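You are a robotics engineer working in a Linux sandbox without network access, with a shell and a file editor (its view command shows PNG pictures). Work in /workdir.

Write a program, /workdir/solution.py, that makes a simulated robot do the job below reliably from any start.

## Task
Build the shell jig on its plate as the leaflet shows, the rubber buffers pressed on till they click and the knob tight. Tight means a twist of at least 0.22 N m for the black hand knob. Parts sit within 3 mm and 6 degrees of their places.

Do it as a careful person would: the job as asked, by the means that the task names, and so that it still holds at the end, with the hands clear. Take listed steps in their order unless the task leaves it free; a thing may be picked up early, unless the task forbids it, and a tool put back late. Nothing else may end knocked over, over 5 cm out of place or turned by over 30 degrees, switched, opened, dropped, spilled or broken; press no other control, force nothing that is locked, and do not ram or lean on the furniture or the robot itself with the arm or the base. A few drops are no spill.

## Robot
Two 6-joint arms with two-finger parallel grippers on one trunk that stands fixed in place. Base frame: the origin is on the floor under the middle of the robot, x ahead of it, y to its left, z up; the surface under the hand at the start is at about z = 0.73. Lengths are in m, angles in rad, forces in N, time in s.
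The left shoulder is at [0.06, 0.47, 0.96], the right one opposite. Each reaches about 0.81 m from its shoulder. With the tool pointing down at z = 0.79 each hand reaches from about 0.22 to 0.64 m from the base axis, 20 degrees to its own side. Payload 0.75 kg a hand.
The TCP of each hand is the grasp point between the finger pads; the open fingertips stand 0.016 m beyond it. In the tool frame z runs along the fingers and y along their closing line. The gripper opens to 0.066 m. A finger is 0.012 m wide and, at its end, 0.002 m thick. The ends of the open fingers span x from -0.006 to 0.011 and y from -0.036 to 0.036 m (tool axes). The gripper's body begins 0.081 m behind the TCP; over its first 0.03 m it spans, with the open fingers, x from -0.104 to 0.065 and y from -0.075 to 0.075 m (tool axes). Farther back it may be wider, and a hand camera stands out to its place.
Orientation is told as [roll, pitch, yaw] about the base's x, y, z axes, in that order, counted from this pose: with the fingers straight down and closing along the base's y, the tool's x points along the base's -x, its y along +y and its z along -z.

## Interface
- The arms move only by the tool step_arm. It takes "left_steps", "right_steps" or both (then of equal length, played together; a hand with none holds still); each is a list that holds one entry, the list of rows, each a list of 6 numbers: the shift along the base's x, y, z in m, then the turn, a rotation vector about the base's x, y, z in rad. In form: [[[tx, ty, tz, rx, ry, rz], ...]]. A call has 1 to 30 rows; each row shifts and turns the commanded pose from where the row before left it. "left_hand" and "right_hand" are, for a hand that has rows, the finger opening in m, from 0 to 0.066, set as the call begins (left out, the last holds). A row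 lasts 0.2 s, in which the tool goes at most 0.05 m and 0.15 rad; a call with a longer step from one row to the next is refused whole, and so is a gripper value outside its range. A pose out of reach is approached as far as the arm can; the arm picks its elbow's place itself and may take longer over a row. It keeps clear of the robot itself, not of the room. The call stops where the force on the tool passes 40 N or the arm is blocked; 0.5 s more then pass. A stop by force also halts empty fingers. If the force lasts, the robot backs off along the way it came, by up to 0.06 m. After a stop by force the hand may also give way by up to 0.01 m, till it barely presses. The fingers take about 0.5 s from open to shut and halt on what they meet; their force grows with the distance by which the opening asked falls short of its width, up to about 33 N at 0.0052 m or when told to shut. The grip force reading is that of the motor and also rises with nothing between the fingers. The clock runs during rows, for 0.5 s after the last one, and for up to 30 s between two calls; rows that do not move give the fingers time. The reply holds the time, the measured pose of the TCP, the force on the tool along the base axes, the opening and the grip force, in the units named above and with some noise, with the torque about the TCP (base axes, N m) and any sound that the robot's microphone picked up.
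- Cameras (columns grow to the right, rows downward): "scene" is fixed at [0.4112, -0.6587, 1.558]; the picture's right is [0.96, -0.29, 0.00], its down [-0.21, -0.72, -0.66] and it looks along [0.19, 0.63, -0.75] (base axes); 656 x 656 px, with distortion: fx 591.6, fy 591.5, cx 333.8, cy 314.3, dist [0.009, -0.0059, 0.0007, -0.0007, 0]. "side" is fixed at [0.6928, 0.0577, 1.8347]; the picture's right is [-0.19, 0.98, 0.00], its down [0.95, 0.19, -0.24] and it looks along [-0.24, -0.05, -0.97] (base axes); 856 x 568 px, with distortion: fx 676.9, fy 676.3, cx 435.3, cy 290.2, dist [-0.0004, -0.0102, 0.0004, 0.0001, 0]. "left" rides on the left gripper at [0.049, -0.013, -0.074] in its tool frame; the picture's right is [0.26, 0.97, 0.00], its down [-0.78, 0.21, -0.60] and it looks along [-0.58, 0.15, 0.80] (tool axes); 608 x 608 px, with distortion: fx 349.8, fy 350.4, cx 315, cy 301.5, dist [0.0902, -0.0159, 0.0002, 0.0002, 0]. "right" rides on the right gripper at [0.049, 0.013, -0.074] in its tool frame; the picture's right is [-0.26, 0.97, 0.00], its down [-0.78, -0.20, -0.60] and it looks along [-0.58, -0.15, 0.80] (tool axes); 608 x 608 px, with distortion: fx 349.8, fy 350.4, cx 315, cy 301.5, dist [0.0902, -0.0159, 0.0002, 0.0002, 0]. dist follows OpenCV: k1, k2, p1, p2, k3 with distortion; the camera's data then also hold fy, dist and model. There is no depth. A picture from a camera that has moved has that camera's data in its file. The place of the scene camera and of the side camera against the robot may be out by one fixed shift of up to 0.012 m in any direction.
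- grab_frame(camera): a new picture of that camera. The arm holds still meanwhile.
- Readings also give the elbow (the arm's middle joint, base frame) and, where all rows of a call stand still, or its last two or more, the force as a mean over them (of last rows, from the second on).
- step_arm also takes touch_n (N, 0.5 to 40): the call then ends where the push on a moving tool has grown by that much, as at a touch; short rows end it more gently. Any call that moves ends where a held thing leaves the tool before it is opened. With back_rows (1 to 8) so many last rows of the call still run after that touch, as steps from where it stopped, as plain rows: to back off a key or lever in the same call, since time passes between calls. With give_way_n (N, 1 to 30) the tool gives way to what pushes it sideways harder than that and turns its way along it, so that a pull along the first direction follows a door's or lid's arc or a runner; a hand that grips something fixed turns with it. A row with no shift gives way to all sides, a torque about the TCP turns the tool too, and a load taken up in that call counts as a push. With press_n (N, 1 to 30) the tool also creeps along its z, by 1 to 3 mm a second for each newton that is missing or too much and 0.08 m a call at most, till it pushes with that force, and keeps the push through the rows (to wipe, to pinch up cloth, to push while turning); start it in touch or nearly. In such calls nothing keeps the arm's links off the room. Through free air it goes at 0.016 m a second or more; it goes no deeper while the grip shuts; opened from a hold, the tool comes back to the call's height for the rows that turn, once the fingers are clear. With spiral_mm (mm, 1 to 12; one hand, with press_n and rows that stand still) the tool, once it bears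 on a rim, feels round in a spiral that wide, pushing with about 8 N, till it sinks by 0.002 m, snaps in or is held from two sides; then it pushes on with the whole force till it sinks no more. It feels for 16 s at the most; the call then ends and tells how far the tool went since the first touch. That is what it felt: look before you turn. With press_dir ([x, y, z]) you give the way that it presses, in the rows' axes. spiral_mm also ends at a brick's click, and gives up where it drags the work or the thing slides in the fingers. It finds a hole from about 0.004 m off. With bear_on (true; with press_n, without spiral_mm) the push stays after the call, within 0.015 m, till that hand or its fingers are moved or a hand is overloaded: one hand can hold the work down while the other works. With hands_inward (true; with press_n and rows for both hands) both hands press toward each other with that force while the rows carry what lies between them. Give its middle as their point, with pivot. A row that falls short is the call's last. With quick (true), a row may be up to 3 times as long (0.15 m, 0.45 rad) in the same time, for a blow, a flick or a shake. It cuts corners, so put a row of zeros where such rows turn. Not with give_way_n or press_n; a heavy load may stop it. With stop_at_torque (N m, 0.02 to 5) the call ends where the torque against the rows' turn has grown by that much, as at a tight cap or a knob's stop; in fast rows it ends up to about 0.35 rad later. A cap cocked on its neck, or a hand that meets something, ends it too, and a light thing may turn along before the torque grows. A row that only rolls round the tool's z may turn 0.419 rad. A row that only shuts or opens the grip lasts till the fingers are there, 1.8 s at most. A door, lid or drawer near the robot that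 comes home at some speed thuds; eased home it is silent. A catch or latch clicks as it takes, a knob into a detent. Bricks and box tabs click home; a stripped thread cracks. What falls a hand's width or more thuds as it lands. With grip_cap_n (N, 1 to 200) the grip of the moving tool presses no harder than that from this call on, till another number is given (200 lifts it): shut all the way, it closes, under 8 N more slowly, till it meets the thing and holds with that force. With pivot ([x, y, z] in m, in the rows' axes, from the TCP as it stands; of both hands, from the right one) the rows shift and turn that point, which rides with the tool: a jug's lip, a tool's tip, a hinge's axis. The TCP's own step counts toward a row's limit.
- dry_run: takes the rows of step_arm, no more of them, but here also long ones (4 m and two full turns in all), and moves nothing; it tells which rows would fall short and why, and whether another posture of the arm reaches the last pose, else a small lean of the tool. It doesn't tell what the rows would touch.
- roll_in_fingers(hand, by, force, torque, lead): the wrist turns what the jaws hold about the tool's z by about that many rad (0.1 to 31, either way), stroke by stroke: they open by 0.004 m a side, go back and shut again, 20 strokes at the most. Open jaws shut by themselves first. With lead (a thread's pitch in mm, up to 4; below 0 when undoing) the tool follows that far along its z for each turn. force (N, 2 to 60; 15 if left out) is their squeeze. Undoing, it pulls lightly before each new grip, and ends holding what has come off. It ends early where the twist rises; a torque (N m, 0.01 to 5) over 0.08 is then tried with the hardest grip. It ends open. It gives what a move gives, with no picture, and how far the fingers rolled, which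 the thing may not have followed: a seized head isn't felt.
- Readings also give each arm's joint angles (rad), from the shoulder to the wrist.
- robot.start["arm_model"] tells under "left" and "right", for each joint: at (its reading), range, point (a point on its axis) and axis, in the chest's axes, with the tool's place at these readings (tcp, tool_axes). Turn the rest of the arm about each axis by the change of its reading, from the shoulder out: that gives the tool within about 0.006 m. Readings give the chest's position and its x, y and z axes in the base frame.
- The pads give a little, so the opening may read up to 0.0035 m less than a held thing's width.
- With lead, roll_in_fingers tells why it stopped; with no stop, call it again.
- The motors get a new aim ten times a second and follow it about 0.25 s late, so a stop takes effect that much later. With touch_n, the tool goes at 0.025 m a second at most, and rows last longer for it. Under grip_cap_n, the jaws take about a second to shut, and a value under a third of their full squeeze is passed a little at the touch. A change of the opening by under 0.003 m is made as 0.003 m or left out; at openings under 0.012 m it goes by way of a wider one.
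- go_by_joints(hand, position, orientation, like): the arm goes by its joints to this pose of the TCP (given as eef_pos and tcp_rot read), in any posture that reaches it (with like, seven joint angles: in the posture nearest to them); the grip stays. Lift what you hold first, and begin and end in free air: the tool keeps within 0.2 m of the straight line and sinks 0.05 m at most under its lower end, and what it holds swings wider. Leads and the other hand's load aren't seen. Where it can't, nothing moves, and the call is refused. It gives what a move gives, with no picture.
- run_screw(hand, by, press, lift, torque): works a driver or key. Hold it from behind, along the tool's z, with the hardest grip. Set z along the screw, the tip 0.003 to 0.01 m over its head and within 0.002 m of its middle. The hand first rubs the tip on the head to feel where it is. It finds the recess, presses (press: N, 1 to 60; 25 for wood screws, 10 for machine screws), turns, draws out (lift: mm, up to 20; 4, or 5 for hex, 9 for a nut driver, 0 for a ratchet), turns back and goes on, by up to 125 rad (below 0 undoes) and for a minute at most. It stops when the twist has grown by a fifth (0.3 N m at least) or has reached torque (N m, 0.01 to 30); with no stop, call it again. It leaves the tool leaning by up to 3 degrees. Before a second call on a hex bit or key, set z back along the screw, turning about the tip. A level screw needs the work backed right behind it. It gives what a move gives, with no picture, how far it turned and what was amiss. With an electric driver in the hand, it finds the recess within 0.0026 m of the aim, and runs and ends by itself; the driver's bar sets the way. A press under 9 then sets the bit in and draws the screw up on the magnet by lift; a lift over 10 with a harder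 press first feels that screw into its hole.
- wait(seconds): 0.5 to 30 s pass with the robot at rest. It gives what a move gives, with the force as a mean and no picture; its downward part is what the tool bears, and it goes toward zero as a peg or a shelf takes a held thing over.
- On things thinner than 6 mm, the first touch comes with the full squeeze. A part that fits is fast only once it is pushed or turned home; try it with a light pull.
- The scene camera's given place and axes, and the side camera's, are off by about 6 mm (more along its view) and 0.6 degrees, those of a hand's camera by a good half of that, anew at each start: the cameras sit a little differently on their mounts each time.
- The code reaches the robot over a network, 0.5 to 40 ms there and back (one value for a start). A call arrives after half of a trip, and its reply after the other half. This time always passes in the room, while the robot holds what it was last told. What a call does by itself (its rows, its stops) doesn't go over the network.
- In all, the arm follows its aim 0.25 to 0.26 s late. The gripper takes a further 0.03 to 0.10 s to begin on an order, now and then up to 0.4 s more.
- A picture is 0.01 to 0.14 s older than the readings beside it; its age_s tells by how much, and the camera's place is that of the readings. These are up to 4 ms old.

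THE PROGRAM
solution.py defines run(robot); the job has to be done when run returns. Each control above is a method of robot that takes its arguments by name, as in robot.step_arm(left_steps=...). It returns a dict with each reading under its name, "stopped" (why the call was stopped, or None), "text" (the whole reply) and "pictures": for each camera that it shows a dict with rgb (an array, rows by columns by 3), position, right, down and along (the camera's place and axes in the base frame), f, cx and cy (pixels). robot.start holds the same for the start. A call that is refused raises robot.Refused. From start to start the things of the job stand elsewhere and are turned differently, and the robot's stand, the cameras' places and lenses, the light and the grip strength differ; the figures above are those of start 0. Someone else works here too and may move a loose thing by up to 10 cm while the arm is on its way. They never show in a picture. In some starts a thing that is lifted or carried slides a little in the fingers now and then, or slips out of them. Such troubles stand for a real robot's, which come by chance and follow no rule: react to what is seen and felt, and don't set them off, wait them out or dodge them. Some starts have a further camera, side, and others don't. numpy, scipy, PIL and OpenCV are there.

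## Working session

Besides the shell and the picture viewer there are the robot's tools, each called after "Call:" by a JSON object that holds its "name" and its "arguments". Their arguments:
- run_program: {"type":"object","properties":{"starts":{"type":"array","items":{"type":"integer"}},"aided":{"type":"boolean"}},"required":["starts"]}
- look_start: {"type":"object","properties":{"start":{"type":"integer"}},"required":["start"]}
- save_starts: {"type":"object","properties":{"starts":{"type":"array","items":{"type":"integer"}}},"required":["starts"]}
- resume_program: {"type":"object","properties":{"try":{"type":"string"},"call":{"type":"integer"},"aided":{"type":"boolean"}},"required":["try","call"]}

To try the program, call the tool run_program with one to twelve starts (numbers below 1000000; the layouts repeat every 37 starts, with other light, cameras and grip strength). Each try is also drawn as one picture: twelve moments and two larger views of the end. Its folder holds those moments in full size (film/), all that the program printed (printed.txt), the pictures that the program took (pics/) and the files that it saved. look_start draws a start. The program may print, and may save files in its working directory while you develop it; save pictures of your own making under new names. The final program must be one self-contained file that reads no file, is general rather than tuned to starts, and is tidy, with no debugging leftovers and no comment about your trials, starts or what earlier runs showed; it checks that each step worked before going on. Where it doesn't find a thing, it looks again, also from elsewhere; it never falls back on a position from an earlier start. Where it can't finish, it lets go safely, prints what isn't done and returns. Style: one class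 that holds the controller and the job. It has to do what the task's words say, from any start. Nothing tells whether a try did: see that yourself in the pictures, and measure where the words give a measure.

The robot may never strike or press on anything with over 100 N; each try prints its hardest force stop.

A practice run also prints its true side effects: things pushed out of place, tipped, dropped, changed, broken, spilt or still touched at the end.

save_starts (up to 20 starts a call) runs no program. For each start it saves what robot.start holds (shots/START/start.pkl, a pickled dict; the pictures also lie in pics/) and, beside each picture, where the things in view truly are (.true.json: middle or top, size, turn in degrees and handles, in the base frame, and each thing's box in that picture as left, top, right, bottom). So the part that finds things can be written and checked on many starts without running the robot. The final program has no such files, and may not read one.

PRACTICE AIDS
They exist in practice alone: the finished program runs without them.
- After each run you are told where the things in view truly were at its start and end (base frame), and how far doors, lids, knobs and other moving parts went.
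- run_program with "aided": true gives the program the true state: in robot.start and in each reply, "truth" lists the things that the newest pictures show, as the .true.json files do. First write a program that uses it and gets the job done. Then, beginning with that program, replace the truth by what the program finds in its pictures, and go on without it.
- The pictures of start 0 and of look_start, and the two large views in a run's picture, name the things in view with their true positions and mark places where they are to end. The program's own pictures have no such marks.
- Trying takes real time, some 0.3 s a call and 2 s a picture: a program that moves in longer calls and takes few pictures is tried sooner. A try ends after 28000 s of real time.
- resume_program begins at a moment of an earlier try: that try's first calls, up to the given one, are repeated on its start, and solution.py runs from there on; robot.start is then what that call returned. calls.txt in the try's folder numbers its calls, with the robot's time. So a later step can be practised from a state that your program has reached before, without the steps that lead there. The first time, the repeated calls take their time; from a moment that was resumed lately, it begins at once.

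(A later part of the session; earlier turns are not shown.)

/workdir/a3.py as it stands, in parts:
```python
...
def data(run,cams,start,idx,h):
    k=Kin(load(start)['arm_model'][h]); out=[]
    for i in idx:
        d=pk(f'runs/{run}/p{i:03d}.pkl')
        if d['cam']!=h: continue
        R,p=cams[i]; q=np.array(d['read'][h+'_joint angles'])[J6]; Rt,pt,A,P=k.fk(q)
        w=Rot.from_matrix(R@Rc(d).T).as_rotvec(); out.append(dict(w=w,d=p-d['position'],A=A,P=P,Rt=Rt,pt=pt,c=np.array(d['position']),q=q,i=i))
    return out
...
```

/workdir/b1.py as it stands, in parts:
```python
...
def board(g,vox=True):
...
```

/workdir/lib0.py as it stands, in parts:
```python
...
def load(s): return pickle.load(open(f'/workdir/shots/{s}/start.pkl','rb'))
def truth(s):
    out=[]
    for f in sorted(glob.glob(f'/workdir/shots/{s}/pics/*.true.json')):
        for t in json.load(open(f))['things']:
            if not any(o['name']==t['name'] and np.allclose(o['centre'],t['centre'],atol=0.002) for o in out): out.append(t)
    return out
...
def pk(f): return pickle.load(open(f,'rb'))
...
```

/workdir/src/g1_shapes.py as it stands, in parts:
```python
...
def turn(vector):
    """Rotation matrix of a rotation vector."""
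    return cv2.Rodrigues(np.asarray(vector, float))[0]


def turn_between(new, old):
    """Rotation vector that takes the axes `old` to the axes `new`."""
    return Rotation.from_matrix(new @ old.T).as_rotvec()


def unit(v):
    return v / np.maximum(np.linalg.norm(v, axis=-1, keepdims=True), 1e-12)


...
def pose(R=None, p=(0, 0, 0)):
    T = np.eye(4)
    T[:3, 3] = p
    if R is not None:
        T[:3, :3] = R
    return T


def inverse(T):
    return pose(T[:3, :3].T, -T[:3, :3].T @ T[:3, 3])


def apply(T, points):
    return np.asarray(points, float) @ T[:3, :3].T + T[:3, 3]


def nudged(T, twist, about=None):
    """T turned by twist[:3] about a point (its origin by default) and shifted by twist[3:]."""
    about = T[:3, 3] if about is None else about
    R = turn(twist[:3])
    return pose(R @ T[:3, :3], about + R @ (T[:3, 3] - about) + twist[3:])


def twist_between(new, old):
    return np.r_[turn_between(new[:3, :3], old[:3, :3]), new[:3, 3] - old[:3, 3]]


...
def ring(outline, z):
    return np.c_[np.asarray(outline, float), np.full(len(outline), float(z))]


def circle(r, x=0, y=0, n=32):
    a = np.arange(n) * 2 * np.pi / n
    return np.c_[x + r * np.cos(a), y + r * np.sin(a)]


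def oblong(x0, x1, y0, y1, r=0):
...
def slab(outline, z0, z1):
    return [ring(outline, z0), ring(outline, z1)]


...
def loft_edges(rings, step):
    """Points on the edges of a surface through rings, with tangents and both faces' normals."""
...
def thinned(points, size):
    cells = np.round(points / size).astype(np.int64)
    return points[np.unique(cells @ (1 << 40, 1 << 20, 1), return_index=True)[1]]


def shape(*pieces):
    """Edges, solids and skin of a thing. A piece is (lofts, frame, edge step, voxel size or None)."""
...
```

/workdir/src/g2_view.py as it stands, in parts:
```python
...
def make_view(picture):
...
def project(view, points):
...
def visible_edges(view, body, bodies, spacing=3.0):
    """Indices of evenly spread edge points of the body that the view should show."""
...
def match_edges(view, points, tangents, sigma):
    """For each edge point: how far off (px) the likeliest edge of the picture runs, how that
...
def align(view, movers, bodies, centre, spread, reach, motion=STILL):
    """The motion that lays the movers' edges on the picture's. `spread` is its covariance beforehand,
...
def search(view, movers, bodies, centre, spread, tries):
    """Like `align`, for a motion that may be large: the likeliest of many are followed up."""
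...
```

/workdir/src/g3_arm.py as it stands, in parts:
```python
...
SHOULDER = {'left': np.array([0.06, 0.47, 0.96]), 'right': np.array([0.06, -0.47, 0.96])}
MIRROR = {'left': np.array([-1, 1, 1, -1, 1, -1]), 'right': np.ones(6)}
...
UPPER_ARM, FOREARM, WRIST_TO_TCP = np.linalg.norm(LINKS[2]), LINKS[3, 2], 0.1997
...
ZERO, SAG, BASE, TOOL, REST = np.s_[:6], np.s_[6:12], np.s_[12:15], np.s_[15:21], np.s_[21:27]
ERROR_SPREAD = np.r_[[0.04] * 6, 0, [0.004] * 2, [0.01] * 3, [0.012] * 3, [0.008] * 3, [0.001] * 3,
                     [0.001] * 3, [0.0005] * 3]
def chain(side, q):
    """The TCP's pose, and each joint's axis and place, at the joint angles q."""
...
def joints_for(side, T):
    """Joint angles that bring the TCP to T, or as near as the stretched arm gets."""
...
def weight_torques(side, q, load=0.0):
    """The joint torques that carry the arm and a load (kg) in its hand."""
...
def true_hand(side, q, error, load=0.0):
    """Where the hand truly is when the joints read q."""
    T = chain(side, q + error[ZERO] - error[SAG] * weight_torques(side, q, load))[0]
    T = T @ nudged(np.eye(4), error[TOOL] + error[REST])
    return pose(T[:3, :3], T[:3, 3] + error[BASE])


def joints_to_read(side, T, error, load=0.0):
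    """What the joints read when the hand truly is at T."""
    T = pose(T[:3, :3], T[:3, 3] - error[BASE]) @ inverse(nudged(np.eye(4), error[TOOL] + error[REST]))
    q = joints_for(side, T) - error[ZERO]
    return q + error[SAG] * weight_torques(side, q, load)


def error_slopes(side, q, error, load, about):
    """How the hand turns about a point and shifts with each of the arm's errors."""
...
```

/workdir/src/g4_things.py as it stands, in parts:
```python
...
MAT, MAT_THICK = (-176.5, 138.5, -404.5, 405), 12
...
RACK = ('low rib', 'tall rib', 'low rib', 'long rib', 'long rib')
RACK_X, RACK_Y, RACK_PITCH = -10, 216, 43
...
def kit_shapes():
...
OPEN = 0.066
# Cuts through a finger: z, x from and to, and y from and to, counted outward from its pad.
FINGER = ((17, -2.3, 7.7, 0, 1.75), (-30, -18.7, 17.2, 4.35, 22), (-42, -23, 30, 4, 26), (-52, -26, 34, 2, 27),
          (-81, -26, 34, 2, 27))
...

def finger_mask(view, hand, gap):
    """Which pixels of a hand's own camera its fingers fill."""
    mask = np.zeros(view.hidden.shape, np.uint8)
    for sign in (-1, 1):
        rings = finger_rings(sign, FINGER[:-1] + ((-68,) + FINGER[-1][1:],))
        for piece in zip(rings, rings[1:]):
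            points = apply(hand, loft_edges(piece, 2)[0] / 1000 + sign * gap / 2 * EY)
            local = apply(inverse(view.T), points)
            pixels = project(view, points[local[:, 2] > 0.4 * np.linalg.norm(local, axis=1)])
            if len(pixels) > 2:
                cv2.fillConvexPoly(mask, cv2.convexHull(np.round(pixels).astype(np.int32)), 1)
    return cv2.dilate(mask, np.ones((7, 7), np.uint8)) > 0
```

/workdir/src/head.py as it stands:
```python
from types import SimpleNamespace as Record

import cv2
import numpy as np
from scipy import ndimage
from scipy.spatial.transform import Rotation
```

View /workdir/v/a.png

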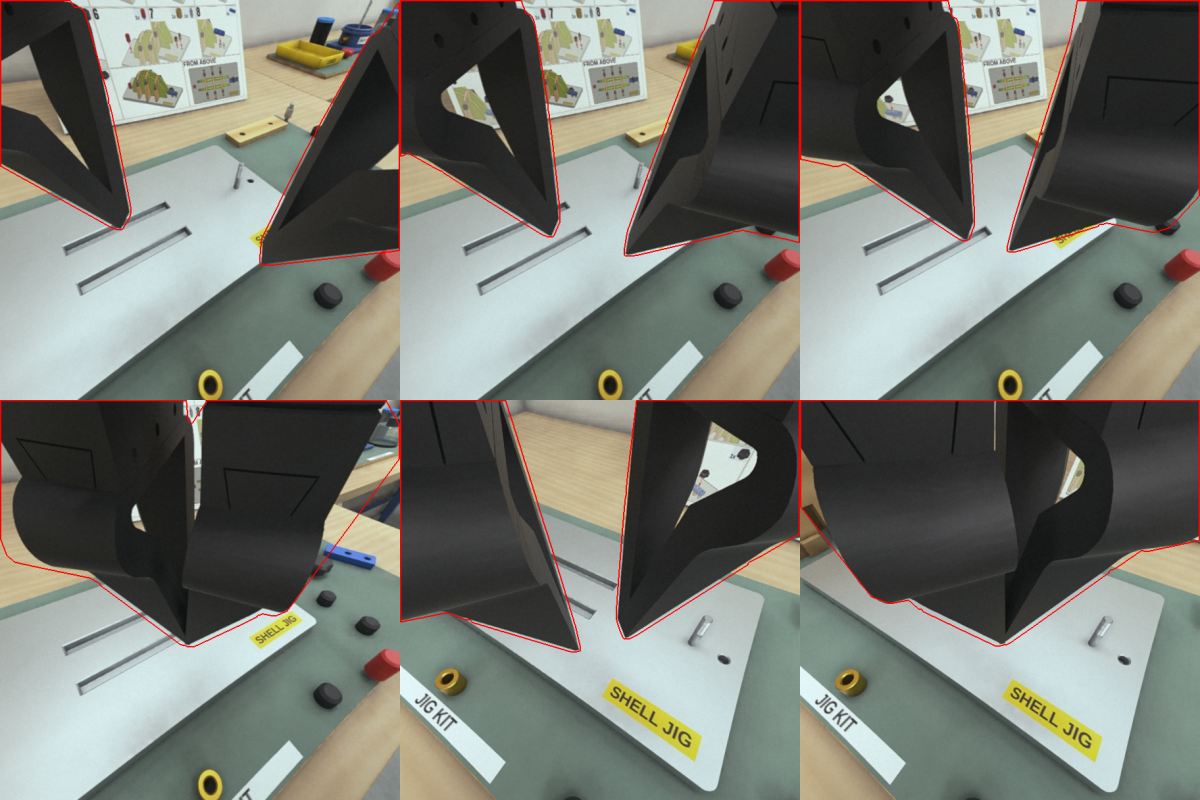

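```bash
cd /workdir; python3 - <<'E'
s=open('src/g4_things.py').read()
a=s.index("FINGER = ("); b=s.index("def finger_mask")
s=s[:a]+'''FINGER = ((17, -2.3, 7.7, 0, 1.75), (-30, -18.7, 17.2, 4.35, 22), (-47, -23, 23, 6, 23.5), (-51.5, -24, 32, 6.5, 22),
          (-68, -16, 22, 5.5, 29))


def finger_rings(sign):
    return [ring(oblong(x0, x1, *sorted((sign * y0, sign * y1))), z) for z, x0, x1, y0, y1 in FINGER[::-1]]


def fingertips_shape(gap):
    """The outlines of both fingers' ends, by which a hand's camera finds how it sits."""
    tips = shape(*(([finger_rings(sign)[-2:]], pose(p=sign * gap / 2 * EY), 0.6, None) for sign in (-1, 1)))
    tips.sharp[:] = False
    at_root = tips.point[:, 2] < (FINGER[1][0] + 0.5) / 1000
    tips.one[at_root] = tips.two[at_root]
    return tips


def skin_points(rings, step):
    """Points all over a surface through rings."""
    levels = [a + (b - a) * t for a, b in zip(rings, rings[1:])
              for t in np.linspace(0, 1, 2 + int(abs(b[0, 2] - a[0, 2]) / step))]
    return thinned(np.vstack([loft_edges([level], step)[0] for level in levels]), step) / 1000


FINGER_SKIN = np.vstack([skin_points(finger_rings(1)[-2:], 2.5), skin_points(finger_rings(1)[:-1], 5)])
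PALM_SKIN = np.vstack([skin_points(slab(oblong(-40, 40, -60, 60), -111, -72), 9),
                       skin_points(slab(oblong(-104, -40, -25, 25), -150, -81), 9),
                       skin_points(slab(oblong(40, 56, -22, 22), -90, -70), 6),
                       skin_points(slab(circle(45), -240, -111), 14)])


def hand_skin(gap):
    finger = FINGER_SKIN + gap / 2 * EY
    return np.vstack([finger, finger * (1, -1, 1), PALM_SKIN])


'''+s[b:].replace("finger_rings(sign, FINGER[:-1] + ((-68,) + FINGER[-1][1:],))","finger_rings(sign)")
open('src/g4_things.py','w').write(s)
E
cat >> src/g3_arm.py <<'E'


LOWEST = np.array([-1.9, -1.6, 0.36, -2.7, 0.3, -2.85])
HIGHEST = np.array([1.9, 1.15, 2.75, 2.7, 2.05, 2.85])
ENCODER_STEP = 0.00153
STIFFNESS = np.array([45, 125, 100, 20, 55, 15])
# A joint trails its aim by friction and by a share of the weight that it carries (rad, rad per N m).
FRICTION = np.array([0.003, 0.004, 0.02, 0.006, 0.008, 0.006])
LOAD_FRICTION = np.array([0, 0.002, 0.002, 0, 0, 0])
DROOP = np.array([0, 0.0023, 0.002, 0, 0, 0])


def usual_lag(side, q, way, load):
    carried = weight_torques(side, q, load)
    return way * (FRICTION + LOAD_FRICTION * np.abs(carried)) + DROOP * carried


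def tool_axes(heading, lean, roll=0.0):
    """Fingers down, leaning toward a heading, and rolled about their length."""
    return turn(EZ * heading) @ turn(-EY * lean) @ np.diag([-1.0, 1, -1]) @ turn(EZ * roll)


def heading_to(side, point):
    return np.arctan2(*(point - SHOULDER[side])[1::-1])


def shifted(T, by):
    return pose(T[:3, :3], T[:3, 3] + by)


def between(start, end, step):
    """Poses along the straight way from start (left out) to end."""
    twist = twist_between(end, start)
    count = int(np.ceil(max(np.linalg.norm(twist[3:]), 0.2 * np.linalg.norm(twist[:3]), 1e-9) / step))
    return [nudged(start, twist * k / count) for k in range(1, count + 1)]
E
cat > src/c1_motion.py <<'E'
class JigBuilder:
    """Drives the two arms and builds the shell jig."""

    def __init__(self, robot):
        self.robot = robot
        self.reading = robot.start
        self.shapes = kit_shapes()
        self.bodies = []
        self.board = None
        self.map = None
        self.sounds = ''
        self.arms = [Record(side=side, error=np.zeros(len(ERROR_SPREAD)), spread=np.diag(ERROR_SPREAD ** 2 + 1e-14),
                            q=None, aim=None, gap=OPEN, mount=None, lag=np.zeros((2, 6)), way=np.zeros(6),
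                            held=None, grip=None, load=0.0) for side in SHOULDER]
        self.left, self.right = self.arms
        self.read(robot.start)

    # ------------------------------------------------------------ moving
    def read(self, reply):
        self.reading = reply
        for arm in self.arms:
            q = np.array(reply[arm.side + '_joint angles'])[[0, 1, 3, 4, 5, 6]] * MIRROR[arm.side]
            if arm.q is not None:
                kept = np.exp(-np.sqrt(np.abs(q - arm.q).sum() / 0.1))
                arm.error[REST] *= kept
                arm.spread[REST] *= kept
                arm.spread[:, REST] *= kept
                arm.spread[REST, REST] += np.diag(ERROR_SPREAD[REST] ** 2) * (1 - kept ** 2)
            arm.q, arm.gap = q, reply[arm.side + '_finger_gap']
            if arm.held:
                arm.held.T = self.hand(arm) @ arm.grip

    def hand(self, arm, q=None):
        return true_hand(arm.side, arm.q if q is None else q, arm.error, arm.load)

    def joints(self, arm, T):
        return joints_to_read(arm.side, T, arm.error, arm.load)

    def reaches(self, arm, T):
        q = self.joints(arm, T)
        return bool(((q > LOWEST) & (q < HIGHEST)).all())

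    def pose_read(self, arm):
        R = Rotation.from_euler('xyz', self.reading[arm.side + '_tcp_rot']).as_matrix()
        return pose(R @ tool_axes(0, 0), self.reading[arm.side + '_eef_pos'])

    def send(self, arm, aims, pause=1, opening=None, **options):
        """Command the poses `aims` one after the other. False if the robot stopped on the way."""
        rows = []
        for aim in aims:
            twist = twist_between(aim, arm.aim)
            count = int(max(np.linalg.norm(twist[:3]) / 0.145, np.linalg.norm(twist[3:]) / 0.048)) + 1
            rows += [(np.roll(twist, 3) / count).tolist()] * count
            arm.aim = aim
        rows += [[0.0] * 6] * pause
        if opening is not None:
            options[arm.side + '_hand'] = float(np.clip(opening, 0, OPEN))
        for k in range(0, len(rows), 30):
            self.read(self.robot.step_arm(**{arm.side + '_steps': [rows[k:k + 30]]}, **options))
            self.sounds += self.reading['text']
            if self.reading['stopped']:
                arm.aim = self.pose_read(arm)
                return False
        return True

    def drive(self, arm, path, push=None, learn=True, **options):
        """Bring the joints through the readings `path`, leading each by what it is going to trail.
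        `push` are joint torques to be put on at the end."""
        q, aim, aims = arm.q, joints_for(arm.side, arm.aim), []
        moved = np.zeros(6, bool)
        for goal in path:
            moves = np.abs(goal - q) > 0.55 * ENCODER_STEP
            arm.way = np.where(moves, np.sign(goal - q), arm.way)
            lag = usual_lag(arm.side, goal, arm.way, arm.load) + np.where(arm.way > 0, *arm.lag)
            aim, q, moved = np.where(moves, goal + lag, aim), np.where(moves, goal, q), moved | moves
            aims.append(chain(arm.side, aim)[0])
        if push is not None:
            aims += [chain(arm.side, aim + share * push / STIFFNESS)[0] for share in np.linspace(0.2, 1, 5)]
        done = self.send(arm, aims, **options)
        if done and learn and push is None:
            arm.lag += np.clip(q - arm.q, -0.02, 0.02) * moved * [arm.way > 0, arm.way < 0]
        return done

    def settle(self, arm, T, point=None, within=0.0005, tries=6, learn=True):
        """Creep till a point of the hand (the fingertips, if none is given) is where it is at pose T."""
        point = PAD if point is None else point
        for _ in range(tries):
            off = apply(T, point) - apply(self.hand(arm), point)
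            turned = turn_between(T[:3, :3], self.hand(arm)[:3, :3])
            if np.linalg.norm(off * (1, 1, 0.5)) < within and np.linalg.norm(turned) < 16 * within:
                return True
            if not self.drive(arm, [self.coarse_steps(arm, T, point)], learn=learn):
                return False
        return False

    def coarse_steps(self, arm, T, point):
        """Joint readings for pose T: the big joints go by whole encoder steps, the wrist makes up the rest."""
        exact = self.joints(arm, T)
        q = exact.copy()
        steps = np.round((exact - arm.q)[:3] / ENCODER_STEP)
        q[:3] = arm.q[:3] + ENCODER_STEP * steps * (np.abs(steps) > 1)
        _, axes, places = chain(arm.side, exact)
        shifts = np.cross(axes, apply(T, point) - arm.error[BASE] - places).T * np.array([[1], [1], [0.3]])
        effect = np.r_[shifts, 0.04 * axes.T]
        q[3:] -= np.linalg.lstsq(effect[:, 3:], effect[:, :3] @ (q - exact)[:3], rcond=None)[0]
        return q

    def glide(self, arm, T, step=0.008, **options):
        """Move the hand straight to T."""
        return self.drive(arm, [self.joints(arm, via) for via in between(self.hand(arm), T, step)], **options)

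    def swing(self, arm, start, end):
        """Joint readings on the plain way between two postures."""
        count = int(np.ceil(np.abs((end - start) * (1.4, 1.4, 1, 0.8, 0.8, 0.6)).max() / 0.06 + 1e-9))
        return [start + (end - start) * k / count for k in range(1, count + 1)]

    def set_fingers(self, arm, opening, **options):
        self.send(arm, [], pause=4, opening=opening, **options)

    def park_pose(self, arm):
        return pose(tool_axes(0, 0), SHOULDER[arm.side] * (1, 0.95, 1) + (0.25, 0, 0.08))

    def start_arms(self):
        """Take both arms aside, to poses that are then known to be the commanded ones."""
        for arm in self.arms:
            arm.aim = self.park_pose(arm)
            like = np.insert(joints_for(arm.side, arm.aim) * MIRROR[arm.side], 2, 0)
            self.read(self.robot.go_by_joints(hand=arm.side, position=arm.aim[:3, 3].tolist(),
                                              orientation=[0, 0, 0], like=like.tolist()))

E
cat > src/c2_room.py <<'E'
    # ------------------------------------------------------------ keeping clear
    def cells(self, points):
        """Cells of the height map under the points, and the points' heights over the mat (mm)."""
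        local = apply(inverse(self.board.T), points) * 1000
        i, j = np.clip(local[:, :2] - MAP_CORNER + 0.5, 0, np.array(MAP_SIZE) - 1).astype(int).T
        return i, j, local[:, 2]

    def chart(self, without=None):
        """Make the height maps of all that stands on the table, widened by each of the margins."""
        x, y = np.indices(MAP_SIZE) + np.reshape(MAP_CORNER, (2, 1, 1))
        height = np.where((x > MAT[0]) & (x < MAT[1]) & (y > MAT[2]) & (y < MAT[3]), 0, -MAT_THICK).astype(np.float32)
        base = apply(self.board.T, np.stack([x, y, 0 * x], -1) / 1000)
        height[base[..., 0] < TRUNK_FRONT] = (TRUNK_TOP - self.board.T[2, 3]) * 1000
        height[(np.hypot(base[..., 0] - 0.06, np.abs(base[..., 1]) - 0.47) < 0.1) | (x > BOUNDS[0]) | (y > BOUNDS[1])] = 260
        for body in self.bodies:
            if body is not without and not any(body is arm.held for arm in self.arms):
                i, j, z = self.cells(apply(body.T, body.shape.skin))
                np.maximum.at(height, (i, j), z.astype(np.float32))
        self.map = np.stack([cv2.dilate(height, cv2.getStructuringElement(cv2.MORPH_ELLIPSE, (2 * r + 1,) * 2)) + 0.6 * r
                             for r in MARGINS], -1)

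    def room(self, points):
        """The widest margin (mm) that all of the points keep; -1 if one is inside something."""
        i, j, z = self.cells(points)
        return ((-1,) + MARGINS)[int((z[:, None] > self.map[i, j]).all(0).sum())]

    def moving_skin(self, arm, gap=None):
        skin = hand_skin(arm.gap if gap is None else gap)
        return np.vstack([skin, apply(arm.grip, arm.held.shape.outline)]) if arm.held else skin

    def raised(self, arm, T, height):
        """T lifted to a height, and drawn toward the shoulder as far as the arm's reach asks."""
        T = shifted(T, EZ * max(height - T[2, 3], 0))
        outward = unit((T[:3, 3] - WRIST_TO_TCP * T[:3, 2] - SHOULDER[arm.side]) * (1, 1, 0))
        for _ in range(20):
            if self.joints(arm, T)[2] > LOWEST[2] + 0.1:
                break
            T = shifted(T, -0.01 * outward)
        return T

    def route(self, arm, T):
        """Joint readings along a clear way to T: the plain one, or one that goes over the top."""
        skin, here = self.moving_skin(arm), self.hand(arm)
        ends = [(end, self.room(apply(end, skin))) for end in (here, T)]
        for height in (None, 0.06, 0.1, 0.14, 0.18, 0.22, 0.26, 0.3, 0.34):
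            stops = [] if height is None else [self.raised(arm, end, self.board.T[2, 3] + height) for end in (here, T)]
            if not all(self.reaches(arm, stop) for stop in stops):
                continue
            if stops:
                path = [self.joints(arm, via) for via in between(here, stops[0], 0.02)]
                path += path[-1:] + self.swing(arm, path[-1], self.joints(arm, stops[1]))
                path += path[-1:] + [self.joints(arm, via) for via in between(stops[1], T, 0.02)]
            else:
                path = self.swing(arm, arm.q, self.joints(arm, T))
            checks = np.array([arm.q] + path)
            hands = (self.hand(arm, q) for q in np.vstack([checks[1:], (checks[1:] + checks[:-1]) / 2]))
            if all(self.room(apply(hand, skin)) >= min([MARGINS[-2]] + [
                    kept - 2 + 100 * np.linalg.norm(twist_between(hand, end) * (0.2, 0.2, 0.2, 1, 1, 1))
                    for end, kept in ends]) for hand in hands):
                return path
        return None

    def travel(self, arm, T):
        """Take the hand to T through free air, with the other arm out of the way."""
        other = self.right if arm is self.left else self.left
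        for mover, goal in ((other, self.park_pose(other)), (arm, T)):
            if mover is other and np.linalg.norm(self.hand(other)[:3, 3] - goal[:3, 3]) < 0.05:
                continue
            self.chart()
            path = self.route(mover, goal)
            if path is None:
                raise RuntimeError('no clear way for the %s arm' % mover.side)
            if not self.drive(mover, path, pause=2):
                raise RuntimeError('the %s arm was stopped on its way' % mover.side)

E
cat > src/c3_look.py <<'E'
    # ------------------------------------------------------------ looking
    def picture(self, camera):
        return make_view(self.robot.grab_frame(camera=camera)['pictures'][camera])

    def add(self, kind, T, **more):
        body = Record(kind=kind, shape=self.shapes[kind], T=T, **{'fixed': False, 'placed': False, **more})
        self.bodies.append(body)
        return body

    def landmarks(self):
        return [body for body in self.bodies if body.fixed]

    def find_mount(self, arm):
        """Find how a hand's camera sits, from the outline of the open fingers in its picture."""
        view = make_view(self.robot.start['pictures'][arm.side])
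        view.T = inverse(self.pose_read(arm)) @ view.T
        tips = [Record(shape=fingertips_shape(arm.gap), T=STILL)]
        fit = search(view, tips, [], view.T[:3, 3], np.diag([0.005] * 3 + [0.003] * 3) ** 2, 2000)
        arm.mount = inverse(fit.motion) @ view.T
        return fit.score

    def lay_out(self, T):
        """Put the board, with the ribs in their rack, at T."""
        self.bodies = []
        self.board = self.add('board', T, fixed=True)
        for k, kind in enumerate(RACK):
            place = np.array([RACK_X, RACK_Y + RACK_PITCH * k, 10 * (kind == 'long rib')]) / 1000
            self.add(kind, T @ pose(p=place), fixed=True)

    def find_board(self, view):
        """Seek the board all over the table in front of the robot."""
        self.lay_out(pose(p=(0.48, 0.05, 0.742)))
        centre = self.board.T[:3, 3]
        fit = search(view, self.bodies, self.bodies, centre, np.diag([0.008, 0.008, 0.04, 0.07, 0.07, 0.008]) ** 2, 30000)
        T = fit.motion @ self.board.T
        self.lay_out(pose(turn(EZ * np.arctan2(T[1, 0], T[0, 0])), T[:3, 3]))
        return fit.score

    def look_fixed(self, camera):
        """A picture from a fixed camera, its place put right by the jig's edges."""
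        view = self.picture(camera)
        fit = align(view, self.landmarks(), self.bodies, view.T[:3, 3], np.eye(6) * 0.012 ** 2, 8)
        view.T = inverse(fit.motion) @ view.T
        return view

    def look(self, arm):
        """A picture from a hand's camera. The jig's edges in it tell where the hand truly is."""
        view = self.picture(arm.side)
        view.T = self.hand(arm) @ arm.mount
        view.hidden = finger_mask(view, self.hand(arm), arm.gap)
        eye = view.T[:3, 3]
        slopes = error_slopes(arm.side, arm.q, arm.error, arm.load, eye)
        spread = slopes @ arm.spread @ slopes.T
        doubt = view.f[0] * np.sqrt(np.trace(spread[:3, :3]) + np.trace(spread[3:, 3:]) / 0.15 ** 2)
        if doubt > 10:
            fit = search(view, self.landmarks(), self.bodies, eye, spread, 6000)
        else:
            fit = align(view, self.landmarks(), self.bodies, eye, spread, max(doubt, 3))
        view.score = fit.score if fit.count > 40 else 0.0
        if view.score > 0.35:
            view.T = inverse(fit.motion) @ view.T
            gain = arm.spread @ slopes.T @ np.linalg.inv(spread)
            for _ in range(4):
                arm.error += gain @ twist_between(view.T, self.hand(arm) @ arm.mount)
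            arm.spread -= gain @ (spread - fit.spread) @ gain.T
            if arm.held:
                arm.held.T = self.hand(arm) @ arm.grip
        return view

    def viewpoint(self, arm, target, distance, swivel=0.0, lean=0.0):
        """A reachable, clear pose in which the hand's camera sees the target past the fingertips."""
        self.chart()
        spot = arm.mount[:3, 3] + distance * unit(np.array([0.008, 0, 0.017]) - arm.mount[:3, 3])
        for more in np.arange(0, 1, 0.05):
            R = tool_axes(heading_to(arm.side, target) + swivel, lean + more)
            T = pose(R, target - R @ spot)
            if self.reaches(arm, T) and self.room(apply(T, self.moving_skin(arm))) >= MARGINS[-2]:
                return T
        return None

    def calibrate(self, arm):
        """Show the plate to a hand's camera from several sides, to learn the arm's errors."""
        inward = -np.sign(SHOULDER[arm.side][1])
        good = 0
        for distance, swivel, lean in ((0.36, 0, 0), (0.3, -0.6, 0.15), (0.28, 0.5, -0.15), (0.26, -0.2, 0.4),
                                       (0.34, -0.3, 0.2), (0.32, 0.3, 0.1)):
            T = self.viewpoint(arm, apply(self.board.T, (-0.02, -0.03 - 0.04 * inward, 0)), distance, swivel * inward, lean)
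            if T is not None and good < 3:
                self.travel(arm, T)
                good += self.look(arm).score > 0.45
        if good < 3:
            raise RuntimeError("the %s hand's camera does not make out the plate" % arm.side)

E
cat > src/g5_const.py <<'E'


PAD = np.array([0.0027, 0, 0.012])
# The height map: its corner and size in the board's frame, how far the hands may go ahead and to the
# left, and the margins that it tells apart (mm).
MAP_CORNER, MAP_SIZE, BOUNDS = (-420, -680), (700, 1330), (240, 600)
MARGINS = (0, 1, 2, 3, 5, 8, 12, 16)
TRUNK_FRONT, TRUNK_TOP = 0.185, 0.835


E
cat > build.py <<'E'
#!/usr/bin/env python3
import sys,glob,os
os.chdir('/workdir')
def core(): return ''.join(open(f).read() for f in ['src/head.py']+sorted(glob.glob('src/g*.py'))+sorted(glob.glob('src/c*.py')))
if __name__=='__main__':
    s=core()
    if len(sys.argv)>1: s+='\n\n'+open('harness.py').read()+'\n'+open(sys.argv[1]).read()
    else: s+=open('src/tail.py').read()
    open('solution.py','w').write(s); compile(s,'solution.py','exec'); print(len(s.splitlines()),'lines')
E
chmod +x build.py
cat > harness.py <<'E'
import pickle,time,traceback,copy
np.set_printoptions(linewidth=200,suppress=True)
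class Spy:
    def __init__(s,r): s.r=r; s.start=r.start; s.Refused=r.Refused; s.n=0; s.np=0; s.log=[]; s.truth=r.start.get('truth'); s.t0=time.time(); s.tr=0
    def __getattr__(s,name):
        f=getattr(s.r,name)
        def g(**k):
            t=time.time(); x=f(**k); s.tr+=time.time()-t; s.n+=1
            if name=='grab_frame': s.np+=1; s.pic=x['pictures'][k['camera']]
            if x.get('truth'): s.truth=x['truth']
            s.log.append((name,k,{a:b for a,b in x.items() if a!='pictures'}))
            if x.get('stopped'): print('   STOPPED',s.n,x['stopped'])
            for l in x.get('text','').split('\n'):
                if 'sound' in l.lower() or 'microphone' in l.lower(): print('   SOUND',s.n,l)
            return x
        return g
def mm(v): return (np.array(v)*1000).round(1)
def light(b):
    return Record(**{k:(v.copy() if isinstance(v,np.ndarray) else v) for k,v in vars(b).items() if k!='shape'})
class Dev(JigBuilder):
    def __init__(s,robot):
        super().__init__(Spy(robot)); s.views=[]; s.drives=[]
    def p(s,*a): print('[%d %.0fs]'%(s.robot.n,time.time()-s.robot.t0),*a,flush=True)
    def picture(s,camera):
        v=super().picture(camera); v.n=len(s.views); v.cam=camera; v.call=s.robot.n; s.flush(); s.views.append(v)
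        cv2.imwrite('im%03d.png'%v.n,s.robot.pic['rgb'][...,::-1]); return v
    def flush(s):
        if s.views and not hasattr(s.views[-1],'bodies'): s.note(s.views[-1])
    def note(s,v):
        v.bodies=[light(b) for b in s.bodies]
        for a in s.arms:
            if a.side==v.cam and a.mount is not None: v.hand=s.hand(a); v.gap=a.gap; v.q=a.q.copy(); v.load=a.load; v.mount=a.mount
    def look(s,arm):
        T=s.hand(arm); v=super().look(arm); d=twist_between(s.hand(arm),T); s.p('look',arm.side,'im',v.n,'score %.2f'%v.score,'corr',mm(d)); return v
    def send(s,arm,*a,**k):
        s.flush(); return super().send(arm,*a,**k)
    def drive(s,arm,path,**k):
        q0=arm.q.copy(); r=super().drive(arm,path,**k)
        s.drives.append(Record(side=arm.side,n=s.robot.n,q0=q0,goal=path[-1],q=arm.q.copy(),aim=joints_for(arm.side,arm.aim),way=arm.way.copy(),load=arm.load,k=k,rows=len(path),F=s.reading[arm.side+'_contact_force'],M=s.reading[arm.side+'_moment'])); return r
    def dump(s):
        s.flush()
        pickle.dump(dict(views=[{k:x for k,x in vars(v).items() if k not in('image','hidden')} for v in s.views],drives=s.drives,log=s.robot.log,errors=[a.error for a in s.arms]),open('dev.pkl','wb'))
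        print('real %.0f s, of it robot %.0f s, calls %d, pictures %d, sim %.0f s'%(time.time()-s.robot.t0,s.robot.tr,s.robot.n,s.robot.np,s.reading['time_s']))
    def checkpoint(s,name):
        st={k:v for k,v in vars(s).items() if k not in('robot','shapes','map','views','drives','reading')}
        sh=[b.shape for b in s.bodies]
        for b in s.bodies: b.shape=None
        pickle.dump(st,open('ck_%s.pkl'%name,'wb'))
        for b,x in zip(s.bodies,sh): b.shape=x
        s.p('CHECKPOINT',name)
    def restore(s,data):
        vars(s).update(pickle.loads(data))
        for b in s.bodies: b.shape=s.shapes[b.kind]
        s.read(s.robot.start)
def run(robot):
    b=Dev(robot)
    try: main(b)
    except Exception: traceback.print_exc(file=__import__('sys').stdout)
    b.dump()
E
cat > dev.py <<'E'
import pickle,glob,time,sys
import build
exec(build.core())
from lib0 import save,tile,pk,load,truth
np.set_printoptions(linewidth=200,suppress=True)
def mm(v): return (np.array(v)*1000).round(1)
def readq(r,h): return np.array(r[h+'_joint angles'])[[0,1,3,4,5,6]]*MIRROR[h]
def zoom(v,c,half,n=400,S=None,up=None,only=None):
    "virtual camera from the same eye looking at c; half = half width (m) at c"
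    z=unit(c-v.T[:3,3]); u=EZ if up is None else np.array(up,float); x=unit(np.cross(z,u)); y=np.cross(z,x)
    g=(np.arange(n)+0.5-n/2)/(n/2)*half; P=c+g[None,:,None]*x+g[:,None,None]*y
    uv=project(v,P.reshape(-1,3)).reshape(n,n,2).astype(np.float32)
    im=np.clip(cv2.remap(v.image,uv[...,0],uv[...,1],cv2.INTER_CUBIC),0,255).astype(np.uint8)
    d=np.linalg.norm(c-v.T[:3,3])
    for b in only or S or []:
        k=visible_edges(v,b,S,2); Q=apply(b.T,b.shape.point[k])-v.T[:3,3]
        for q in Q:
            u=np.array([q@x,q@y])/(q@z)*d/half*n/2+n/2-0.5
            if abs(u-n/2).max()<n/2: cv2.circle(im,tuple((u*16).astype(int)),14,(255,0,0),-1,cv2.LINE_AA,4)
    return im
def label(im,t):
    im=np.ascontiguousarray(im); cv2.putText(im,str(t),(3,14),0,0.5,(0,0,255),1); return im
_K={}
def shapes():
    if not _K: _K.update(kit_shapes())
    return _K
def rundir(r): return sorted(glob.glob('/workdir/runs/%03d_*'%r))[0] if isinstance(r,int) else r
def getview(r,n,D=None):
    d=rundir(r); D=D or pk(d+'/dev.pkl'); v=Record(**D['views'][n])
    v.rgb=cv2.imread(d+'/im%03d.png'%n)[...,::-1].copy(); v.image=cv2.GaussianBlur(v.rgb.astype(np.float32),(0,0),0.6); v.hidden=np.zeros(v.image.shape[:2],bool)
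    if hasattr(v,'hand'): v.hidden=finger_mask(v,v.T@inverse(v.mount),v.gap)
    for b in v.bodies: b.shape=shapes()[b.kind]
    return v
def overlay(v,S=None,sc=1):
    S=S or v.bodies; im=cv2.resize(np.clip(v.image,0,255).astype(np.uint8),None,fx=sc,fy=sc,interpolation=cv2.INTER_CUBIC)
    for b in S:
        k=visible_edges(v,b,S,4)
        if not len(k): continue
        P=apply(b.T,b.shape.point[k]); off,_,tr=match_edges(v,P,b.shape.tangent[k]@b.T[:3,:3].T,1)
        for u,t in zip(project(v,P),tr): cv2.circle(im,tuple((((u+0.5)*sc-0.5)*16).astype(int)),14,(0,90,255) if t>0.3 else (255,0,0),-1,cv2.LINE_AA,4)
    return label(im[::-1,::-1].copy() if getattr(v,'cam','') in SHOULDER else im,getattr(v,'n',''))
E
cat > t.py <<'E'
from dev import *
F,M,NOM=pk('fing.pkl')
for s in range(0,40):
    d=load(s); b=JigBuilder(Record(start=d)); t=time.time(); o=[]
    for a in b.arms: sc=b.find_mount(a); o+=[round(sc,2),mm(abs(twist_between(a.mount,M[s,a.side])).max())]
    t1=time.time(); sc=b.find_board(make_view(d['pictures']['scene'])); tt=min([x['centre'] for x in truth(s) if x['name']=='low cross rib'],key=lambda c:c[1])
    print(s,np.array(o),'%.2f'%sc,mm(b.board.T[:3,3]-[tt[0]+.01,tt[1]-.216,.742]),mm(b.board.T[1,0]),'%.1f %.1f'%(t1-t,time.time()-t1))
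t=time.time(); b.chart(); print(time.time()-t,len(hand_skin(.02))); t=time.time(); print(b.room(apply(b.hand(b.left),hand_skin(.02))),time.time()-t)
E
python3 t.py
```

```text
0 [0.88 0.5  0.87 1.2 ] 0.70 [ 2.  -6.9 11.8] 1.7 1.4 3.5
1 [0.83 1.   0.88 1.  ] 0.72 [-1.4 -8.   2.8] 4.3 1.2 3.1
2 [0.87 1.6  0.89 1.1 ] 0.70 [-24.2  -8.5  11.1] -2.8 1.0 3.3
3 [0.88 0.6  0.86 0.7 ] 0.70 [11.7 -1.7  2.5] -8.1 1.1 3.1
4 [0.84 1.1  0.87 1.1 ] 0.55 [-17.  -10.6   8.5] 6.1 1.2 3.0
5 [0.84 0.6  0.88 1.4 ] 0.70 [ 3.3 -8.  -0.8] -7.9 1.3 4.2
6 [0.86 0.9  0.88 1.2 ] 0.53 [ 2.3 -7.3 15.5] -6.8 1.3 4.0
7 [0.86 0.6  0.88 0.5 ] 0.60 [-1.1 -8.6  7.5] -0.4 1.4 3.7
8 [0.87 0.7  0.89 0.9 ] 0.68 [-23.2  -8.9  15.1] 3.3 1.2 3.4
9 [0.83 0.6  0.88 0.4 ] 0.70 [ 6.5 -0.9  6.6] -6.6 1.5 3.7
10 [0.86 0.3  0.85 0.4 ] 0.50 [-10.   -8.9  -1.9] -0.7 1.6 4.1
11 [0.86 0.7  0.88 0.9 ] 0.69 [-5.4 -2.2 25. ] -0.5 1.6 3.6
12 [0.86 0.7  0.86 0.4 ] 0.48 [ 7.4 -7.7  3.7] 5.7 1.0 3.5
13 [0.84 0.4  0.88 1.3 ] 0.66 [ 6.   0.  20.6] -9.0 1.3 3.5
14 [0.85 1.6  0.86 1.6 ] 0.65 [ 7.  -4.3  4.2] -8.2 1.3 4.1
15 [0.84 0.1  0.88 0.5 ] 0.55 [ 12.1 -15.1  -7.6] 2.9 1.5 3.9
16 [0.84 0.6  0.87 0.4 ] 0.67 [-7.7 -8.5  2. ] -1.3 1.3 3.5
17 [0.86 1.4  0.89 0.4 ] 0.71 [ 0.1  0.6 21.7] 2.2 1.6 4.3
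18 [0.84 0.7  0.84 0.7 ] 0.69 [-1.5 -3.8  5.1] 2.3 1.4 3.6
19 [0.87 1.4  0.89 1.1 ] 0.71 [10.4  5.2  7.2] 2.3 1.5 4.5
20 [0.85 0.4  0.87 0.4 ] 0.69 [12.4 -1.3 31.3] 0.4 1.5 3.7
21 [0.86 0.8  0.87 0.3 ] 0.49 [ 12.3 -18.6  16.7] -11.0 1.2 3.1
22 [0.87 1.   0.87 0.8 ] 0.71 [ -3.7 -14.2   8.3] 5.9 1.3 3.2
23 [0.88 1.7  0.87 0.5 ] 0.52 [ 8.3  9.9 -5.4] -3.8 1.0 3.3
24 [0.88 1.2  0.89 1.2 ] 0.71 [  5.7 -17.5   4.8] 0.7 1.6 4.6
25 [0.86 1.6  0.87 1.  ] 0.71 [ 13.8 -10.6   9.4] 3.1 1.7 4.3
26 [0.85 0.5  0.86 0.8 ] 0.51 [ 9.  -1.7 14.7] 2.1 1.7 4.5
27 [0.84 1.3  0.88 1.2 ] 0.67 [ 4.8 -6.   2.3] -9.4 1.7 4.1
28 [0.88 0.8  0.88 0.5 ] 0.72 [11.3 13.  20. ] -5.4 1.1 4.3
29 [0.87 1.4  0.88 2.1 ] 0.68 [ 1.4 -1.4 12.1] -3.0 1.4 3.9
30 [0.86 0.9  0.86 1.1 ] 0.72 [13.5 -2.1  5.9] -4.3 1.4 4.2
31 [0.87 0.3  0.89 0.8 ] 0.59 [ 9.4 10.3 10.3] -2.0 1.4 3.8
32 [0.86 0.3  0.88 0.7 ] 0.61 [  0.8 -11.8  15.9] -10.3 1.6 4.0
33 [0.87 0.3  0.88 1.1 ] 0.70 [14.  -8.6  4.8] 4.0 1.5 4.4
34 [0.85 1.1  0.87 1.  ] 0.60 [ 1.9  6.  -1.2] 5.5 1.8 4.5
35 [0.82 0.2  0.89 0.1 ] 0.67 [-12.2  -2.7  10.7] 9.1 1.5 4.1
36 [0.87 1.5  0.88 1.  ] 0.65 [-17.    8.1   4.5] 6.6 1.6 4.2
37 [0.87 0.5  0.88 0.7 ] 0.63 [-10.5   3.2  14. ] 12.3 1.6 5.0
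38 [0.88 1.4  0.89 0.3 ] 0.65 [-1.2  7.9  0.4] 4.5 2.9 7.1
39 [0.86 0.2  0.89 0.7 ] 0.66 [ 7.3  8.  12.2] 7.7 2.4 7.8
0.7185287475585938 2210
16 0.0018298625946044922
```

```bash
cd /workdir; python3 - <<'E'
s=open('src/c2_room.py').read()
a=s.index("    def chart("); b=s.index("    def room(")
s=s[:a]+'''    def chart_ground(self):
        """The height map of what never moves: table, board, the robot's trunk and the bounds of the work place."""
        x, y = np.indices(MAP_SIZE) + np.reshape(MAP_CORNER, (2, 1, 1))
        ahead, aside, _ = apply(self.board.T, np.stack([x, y, 0 * x], -1) / 1000).transpose(2, 0, 1)
        self.ground = np.full(MAP_SIZE, -MAT_THICK, np.float32)
        self.ground[(x > MAT[0]) & (x < MAT[1]) & (y > MAT[2]) & (y < MAT[3])] = 0
        self.ground[ahead < TRUNK_FRONT] = (TRUNK_TOP - self.board.T[2, 3]) * 1000
        arm_bases = np.hypot(ahead - SHOULDER['left'][0], np.abs(aside) - SHOULDER['left'][1]) < 0.09
        self.ground[arm_bases | (x > BOUNDS[0]) | (y > BOUNDS[1])] = 260
        self.mark(self.ground, self.board)

    def mark(self, height, body):
        i, j, z = self.cells(apply(body.T, body.shape.skin))
        np.maximum.at(height, (i, j), z.astype(np.float32))

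    def chart(self, without=None):
        """Make the height maps of all that stands on the table, widened by each of the margins."""
        height = self.ground.copy()
        for body in self.bodies:
            if not any(body is other for other in (without, self.board, self.left.held, self.right.held)):
                self.mark(height, body)
        layers = []
        for r in range(MARGINS[-1] + 1):
            if r in MARGINS:
                layers.append(height + np.float32(0.6 * r))
            height = cv2.dilate(height, cv2.getStructuringElement(cv2.MORPH_RECT if r % 2 else cv2.MORPH_CROSS, (3, 3)))
        self.map = cv2.merge(layers)

'''+s[b:]
open('src/c2_room.py','w').write(s)
s=open('src/c1_motion.py').read().replace("        self.map = None\n","        self.ground = None\n        self.map = None\n"); open('src/c1_motion.py','w').write(s)
s=open('src/c3_look.py').read()
s=s.replace("pose(p=(0.48, 0.05, 0.742))","pose(p=(0.48, 0.05, TABLE_TOP + MAT_THICK / 1000))").replace("""T[0, 0])), T[:3, 3]))
""","""T[0, 0])), (*T[:2, 3], centre[2])))
        self.chart_ground()
""")
open('src/c3_look.py','w').write(s)
s=open('src/g5_const.py').read().replace("TRUNK_FRONT, TRUNK_TOP = 0.185, 0.835","TABLE_TOP, TRUNK_FRONT, TRUNK_TOP = 0.73, 0.185, 0.835"); open('src/g5_const.py','w').write(s)
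s=open('src/g3_arm.py').read().replace("""np.r_[[0.04] * 6, 0, [0.004] * 2, [0.01] * 3, [0.012] * 3,""","""np.r_[0.025, 0.02, 0.02, [0.05] * 3, 0, [0.002] * 2, [0.008] * 3, [0.012] * 3,"""); open('src/g3_arm.py','w').write(s)
E
cat > e1.py <<'E'
def main(b):
    for a in b.arms: b.p('mount',b.find_mount(a))
    b.start_arms(); print(b.reading['text'])
    b.p('board',b.find_board(b.picture('scene')),b.board.T[:3,3])
    for a in b.arms: b.calibrate(a); b.p(mm(a.error))
    b.checkpoint('cal')
    rng=np.random.default_rng(1)
    for a in b.arms[::-1]:
        for k in range(7):
            while True:
                p=apply(b.board.T,[rng.uniform(-0.15,0.06),rng.uniform(-0.08,0.1) if a is b.left else rng.uniform(-0.35,0),rng.uniform(0.1,0.18)])
                T=pose(tool_axes(heading_to(a.side,p)+rng.uniform(-0.7,0.7),rng.uniform(0,0.6)),p); b.chart()
                if b.reaches(a,T) and b.joints(a,T)[2]>0.5 and b.room(apply(T,hand_skin(OPEN)))>=16: break
            b.travel(a,T); b.p('arrived',mm(twist_between(b.hand(a),T)),'q',a.q.round(2))
            for d in([0,0,0],rng.normal(0,0.002,3),rng.normal(0,0.002,3),[0,0,-0.02]):
                T=shifted(T,np.array(d)); n=b.robot.n; ok=b.settle(a,T); b.p('  settle',ok,b.robot.n-n,mm(twist_between(b.hand(a),T)),mm(a.lag).round().ravel())
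            if k%2: b.look(a)
    # photos of the right gripper
    L,R=b.arms; b.travel(L,b.park_pose(L))
    c=np.array([0.36,-0.1,1.06])
    A=turn(EZ*-1.25)@turn(-EY*1.0)@np.diag([-1.,1,-1]); spot=L.mount[:3,3]+0.27*unit(np.array([0.008,0,0.017])-L.mount[:3,3])
    TL=pose(A,c-A@spot); print(b.reaches(L,TL),b.joints(L,TL))
    b.drive(L,b.swing(L,L.q,b.joints(L,TL)),pause=2)
    for yaw,g in((0.3,0.02),(0.3+1.57,0.02),(0.3+1.57,0.066),(0.3-1.57,0.02)):
        T=pose(tool_axes(yaw,0),c-[0,0,0.06]); b.drive(R,b.swing(R,R.q,b.joints(R,T)),pause=3,opening=g)
        v=b.picture('left'); v.T=b.hand(L)@L.mount; v.other=b.hand(R); v.ogap=R.gap
E
./build.py e1.py
```

```text
973 lines
```

Call:
{"name": "run_program", "arguments": {"starts": [6]}}

```text
start 6: the program ran to its end; ended at 409 s after 347 calls; force stops 0; side effects: none; picture: runs/008_start6/film.png
truly, at the start (base frame, m): long rib middle [0.51, 0.418, 0.812], turned 0.0 degrees; long rib middle [0.51, 0.375, 0.812], turned 0.0 degrees; low cross rib middle [0.51, 0.332, 0.8], turned 0.0 degrees; tall cross rib middle [0.51, 0.289, 0.809], turned 0.0 degrees; low cross rib middle [0.51, 0.246, 0.8], turned 0.0 degrees; stop post middle [0.35, -0.166, 0.762], turned -108.0 degrees; heel pin middle [0.627, -0.369, 0.761], turned -58.0 degrees; brass sleeve middle [0.373, 0.034, 0.751], turned 18.0 degrees; clamp strap middle [0.482, -0.349, 0.748], turned -155.0 degrees; rubber buffer middle [0.362, -0.104, 0.75], turned 44.0 degrees; rubber buffer middle [0.344, -0.304, 0.75], turned -160.0 degrees; rubber buffer middle [0.559, -0.374, 0.75], turned -30.0 degrees; rubber buffer middle [0.386, -0.225, 0.75], turned 58.0 degrees; rubber buffer middle [0.386, -0.37, 0.75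], turned 172.0 degrees; rubber buffer middle [0.441, -0.225, 0.75], turned 58.0 degrees; black hand knob middle [0.49, -0.271, 0.754], turned -91.0 degrees
truly, at the end (base frame, m): long rib middle [0.51, 0.418, 0.812], turned 0.0 degrees; long rib middle [0.51, 0.375, 0.812], turned 0.0 degrees; low cross rib middle [0.51, 0.332, 0.8], turned 0.0 degrees; tall cross rib middle [0.51, 0.289, 0.809], turned 0.0 degrees; low cross rib middle [0.51, 0.246, 0.8], turned 0.0 degrees; stop post middle [0.35, -0.166, 0.762], turned -108.0 degrees; heel pin middle [0.627, -0.369, 0.761], turned -58.0 degrees; brass sleeve middle [0.373, 0.034, 0.751], turned 18.0 degrees; clamp strap middle [0.482, -0.349, 0.748], turned -155.0 degrees; rubber buffer middle [0.362, -0.104, 0.75], turned 44.0 degrees; rubber buffer middle [0.344, -0.304, 0.75], turned -160.0 degrees; rubber buffer middle [0.559, -0.374, 0.75], turned -30.0 degrees; rubber buffer middle [0.386, -0.225, 0.75], turned 58.0 degrees; rubber buffer middle [0.386, -0.37, 0.75], turned 172.0 degrees; rubber buffer middle [0.441, -0.225, 0.75], turned 58.0 degrees; black hand knob middle [0.49, -0.271, 0.754], turned -91.0 degrees
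3  -5.4   4.6   0.9  -0.5   2.6] [ -1.  -7. -13.  -3.  -9.  -8.  -1.  -8.  24.   1.   8.   6.]
[262 239s]   settle False 6 [ 4.8  7.8 -0.6 -0.5  0.6 -3.2] [ -1. -10. -18.  -4. -12.  -5.  -1.  -3.  26.   2.   9.   3.]
[268 243s]   settle False 6 [ 0.5  0.4  1.8  0.9 -0.5 -0.9] [ -1. -16. -18.  -5. -14.  -2.  -1.  -7.  33.   2.  -5.   3.]
[274 247s]   settle False 6 [-5.   0.4 -1.2  0.6  0.6  0.9] [ -1.  -7. -16.  -9.  -9.  -7.  -1.  -2.  30.   6.  -5.   6.]
[275 249s] look left im 11 score 0.69 corr [-1.2 -0.1 -0.3 -0.3  0.3  0.1]
[276 251s] arrived [ 9.2 13.  -3.2 -1.9  1.1 -4.2] q [-0.96  0.99  0.58  0.07  1.46 -0.4 ]
[282 255s]   settle False 6 [-13.2 -13.1  -4.3   1.6  -3.    4.7] [ -1. -13. -17.  -1. -13.  -4.  -1.  -2.  25.   6.   3.   2.]
[288 259s]   settle False 6 [-3.1 -5.3 -1.3 -0.1 -0.8 -1. ] [ -1. -14. -19.  -1. -10.  -5.  -1.  -1.  31.   8.   4.   3.]
[291 261s]   settle True 3 [-0.5  0.5  5.8 -0.2  0.2 -0.1] [ -1. -13. -12.  -1. -10.  -5.  -1.  -4.  27.   4.  -2.   5.]
[297 265s]   settle False 6 [ 10.8  11.    1.   -2.1   2.  -11.4] [ -1. -12. -22.  -7. -15.  -7.  -1.  -0.  27.   4.   2.   5.]
[298 267s] arrived [-9.7  3.1 -1.2 -1.1  0.   0.3] q [-0.88  0.5   1.56  0.34  0.87 -0.92]
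[302 270s]   settle True 4 [ 1.5  2.5  2.  -0.  -0.3  0.2] [ -2.  -6. -27.  -1.  -4.  -8.  -0.   6.  16.   8.   6.   4.]
[308 274s]   settle False 6 [-2.4  3.   4.9 -0.2  0.5 -0.5] [ -0.  -8. -27.  -3.  -9.  -4.  -0.   1.  16.   5.   2.   8.]
[314 278s]   settle False 6 [ 0.   1.2 -2.4  0.3  0.4 -0.3] [ -0.  -8. -23.  -4.  -1.  -6.  -0.  -1.  16.   6.   4.   1.]
[315 279s]   settle True 1 [-2.7  5.6  3.5  0.  -0.2  0.7] [ -0.  -7. -18.   1.  -1.  -6.  -0.  -1.  16.   6.  -2.   2.]
[316 280s] look left im 12 score 0.76 corr [ 2.7 -0.4 -2.1 -0.7 -0.3 -1.4]
[317 283s] arrived [-9.3 -4.1  7.4  2.7 -1.   3.4] q [-0.82  0.62  1.51 -0.03  0.46  0.06]
[323 288s]   settle False 6 [ 1.3  3.2 -3.3  0.1  0.5 -0.3] [ -2.  -7. -19.  -5. -12. -11.  -0.  -1.  21.   4.   2.   2.]
[324 288s]   settle True 1 [ 0.2  4.7 -1.5 -0.1 -0.1 -0.7] [ -2.  -7. -19.   7. -15. -11.  -2.  -1.  23.   4.   2. -10.]
[330 292s]   settle False 6 [ 3.7 -0.7 -5.  -0.3  0.2 -0.7] [ -1.  -7. -19. -13. -10.  -7.  -2.  -1.  23.   3.   1. -10.]
[336 296s]   settle False 6 [-3.4  5.3 -1.9 -0.6  0.  -0.8] [ -1. -10. -19.  -0. -14. -13.  -2.  -2.  23.  12.   4.  -1.]
True [-0.96058974 -0.15565119  1.93656838 -0.5800358   0.48521183  0.71058512]
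real 319 s, of it robot 293 s, calls 347, pictures 17, sim 409 s
```

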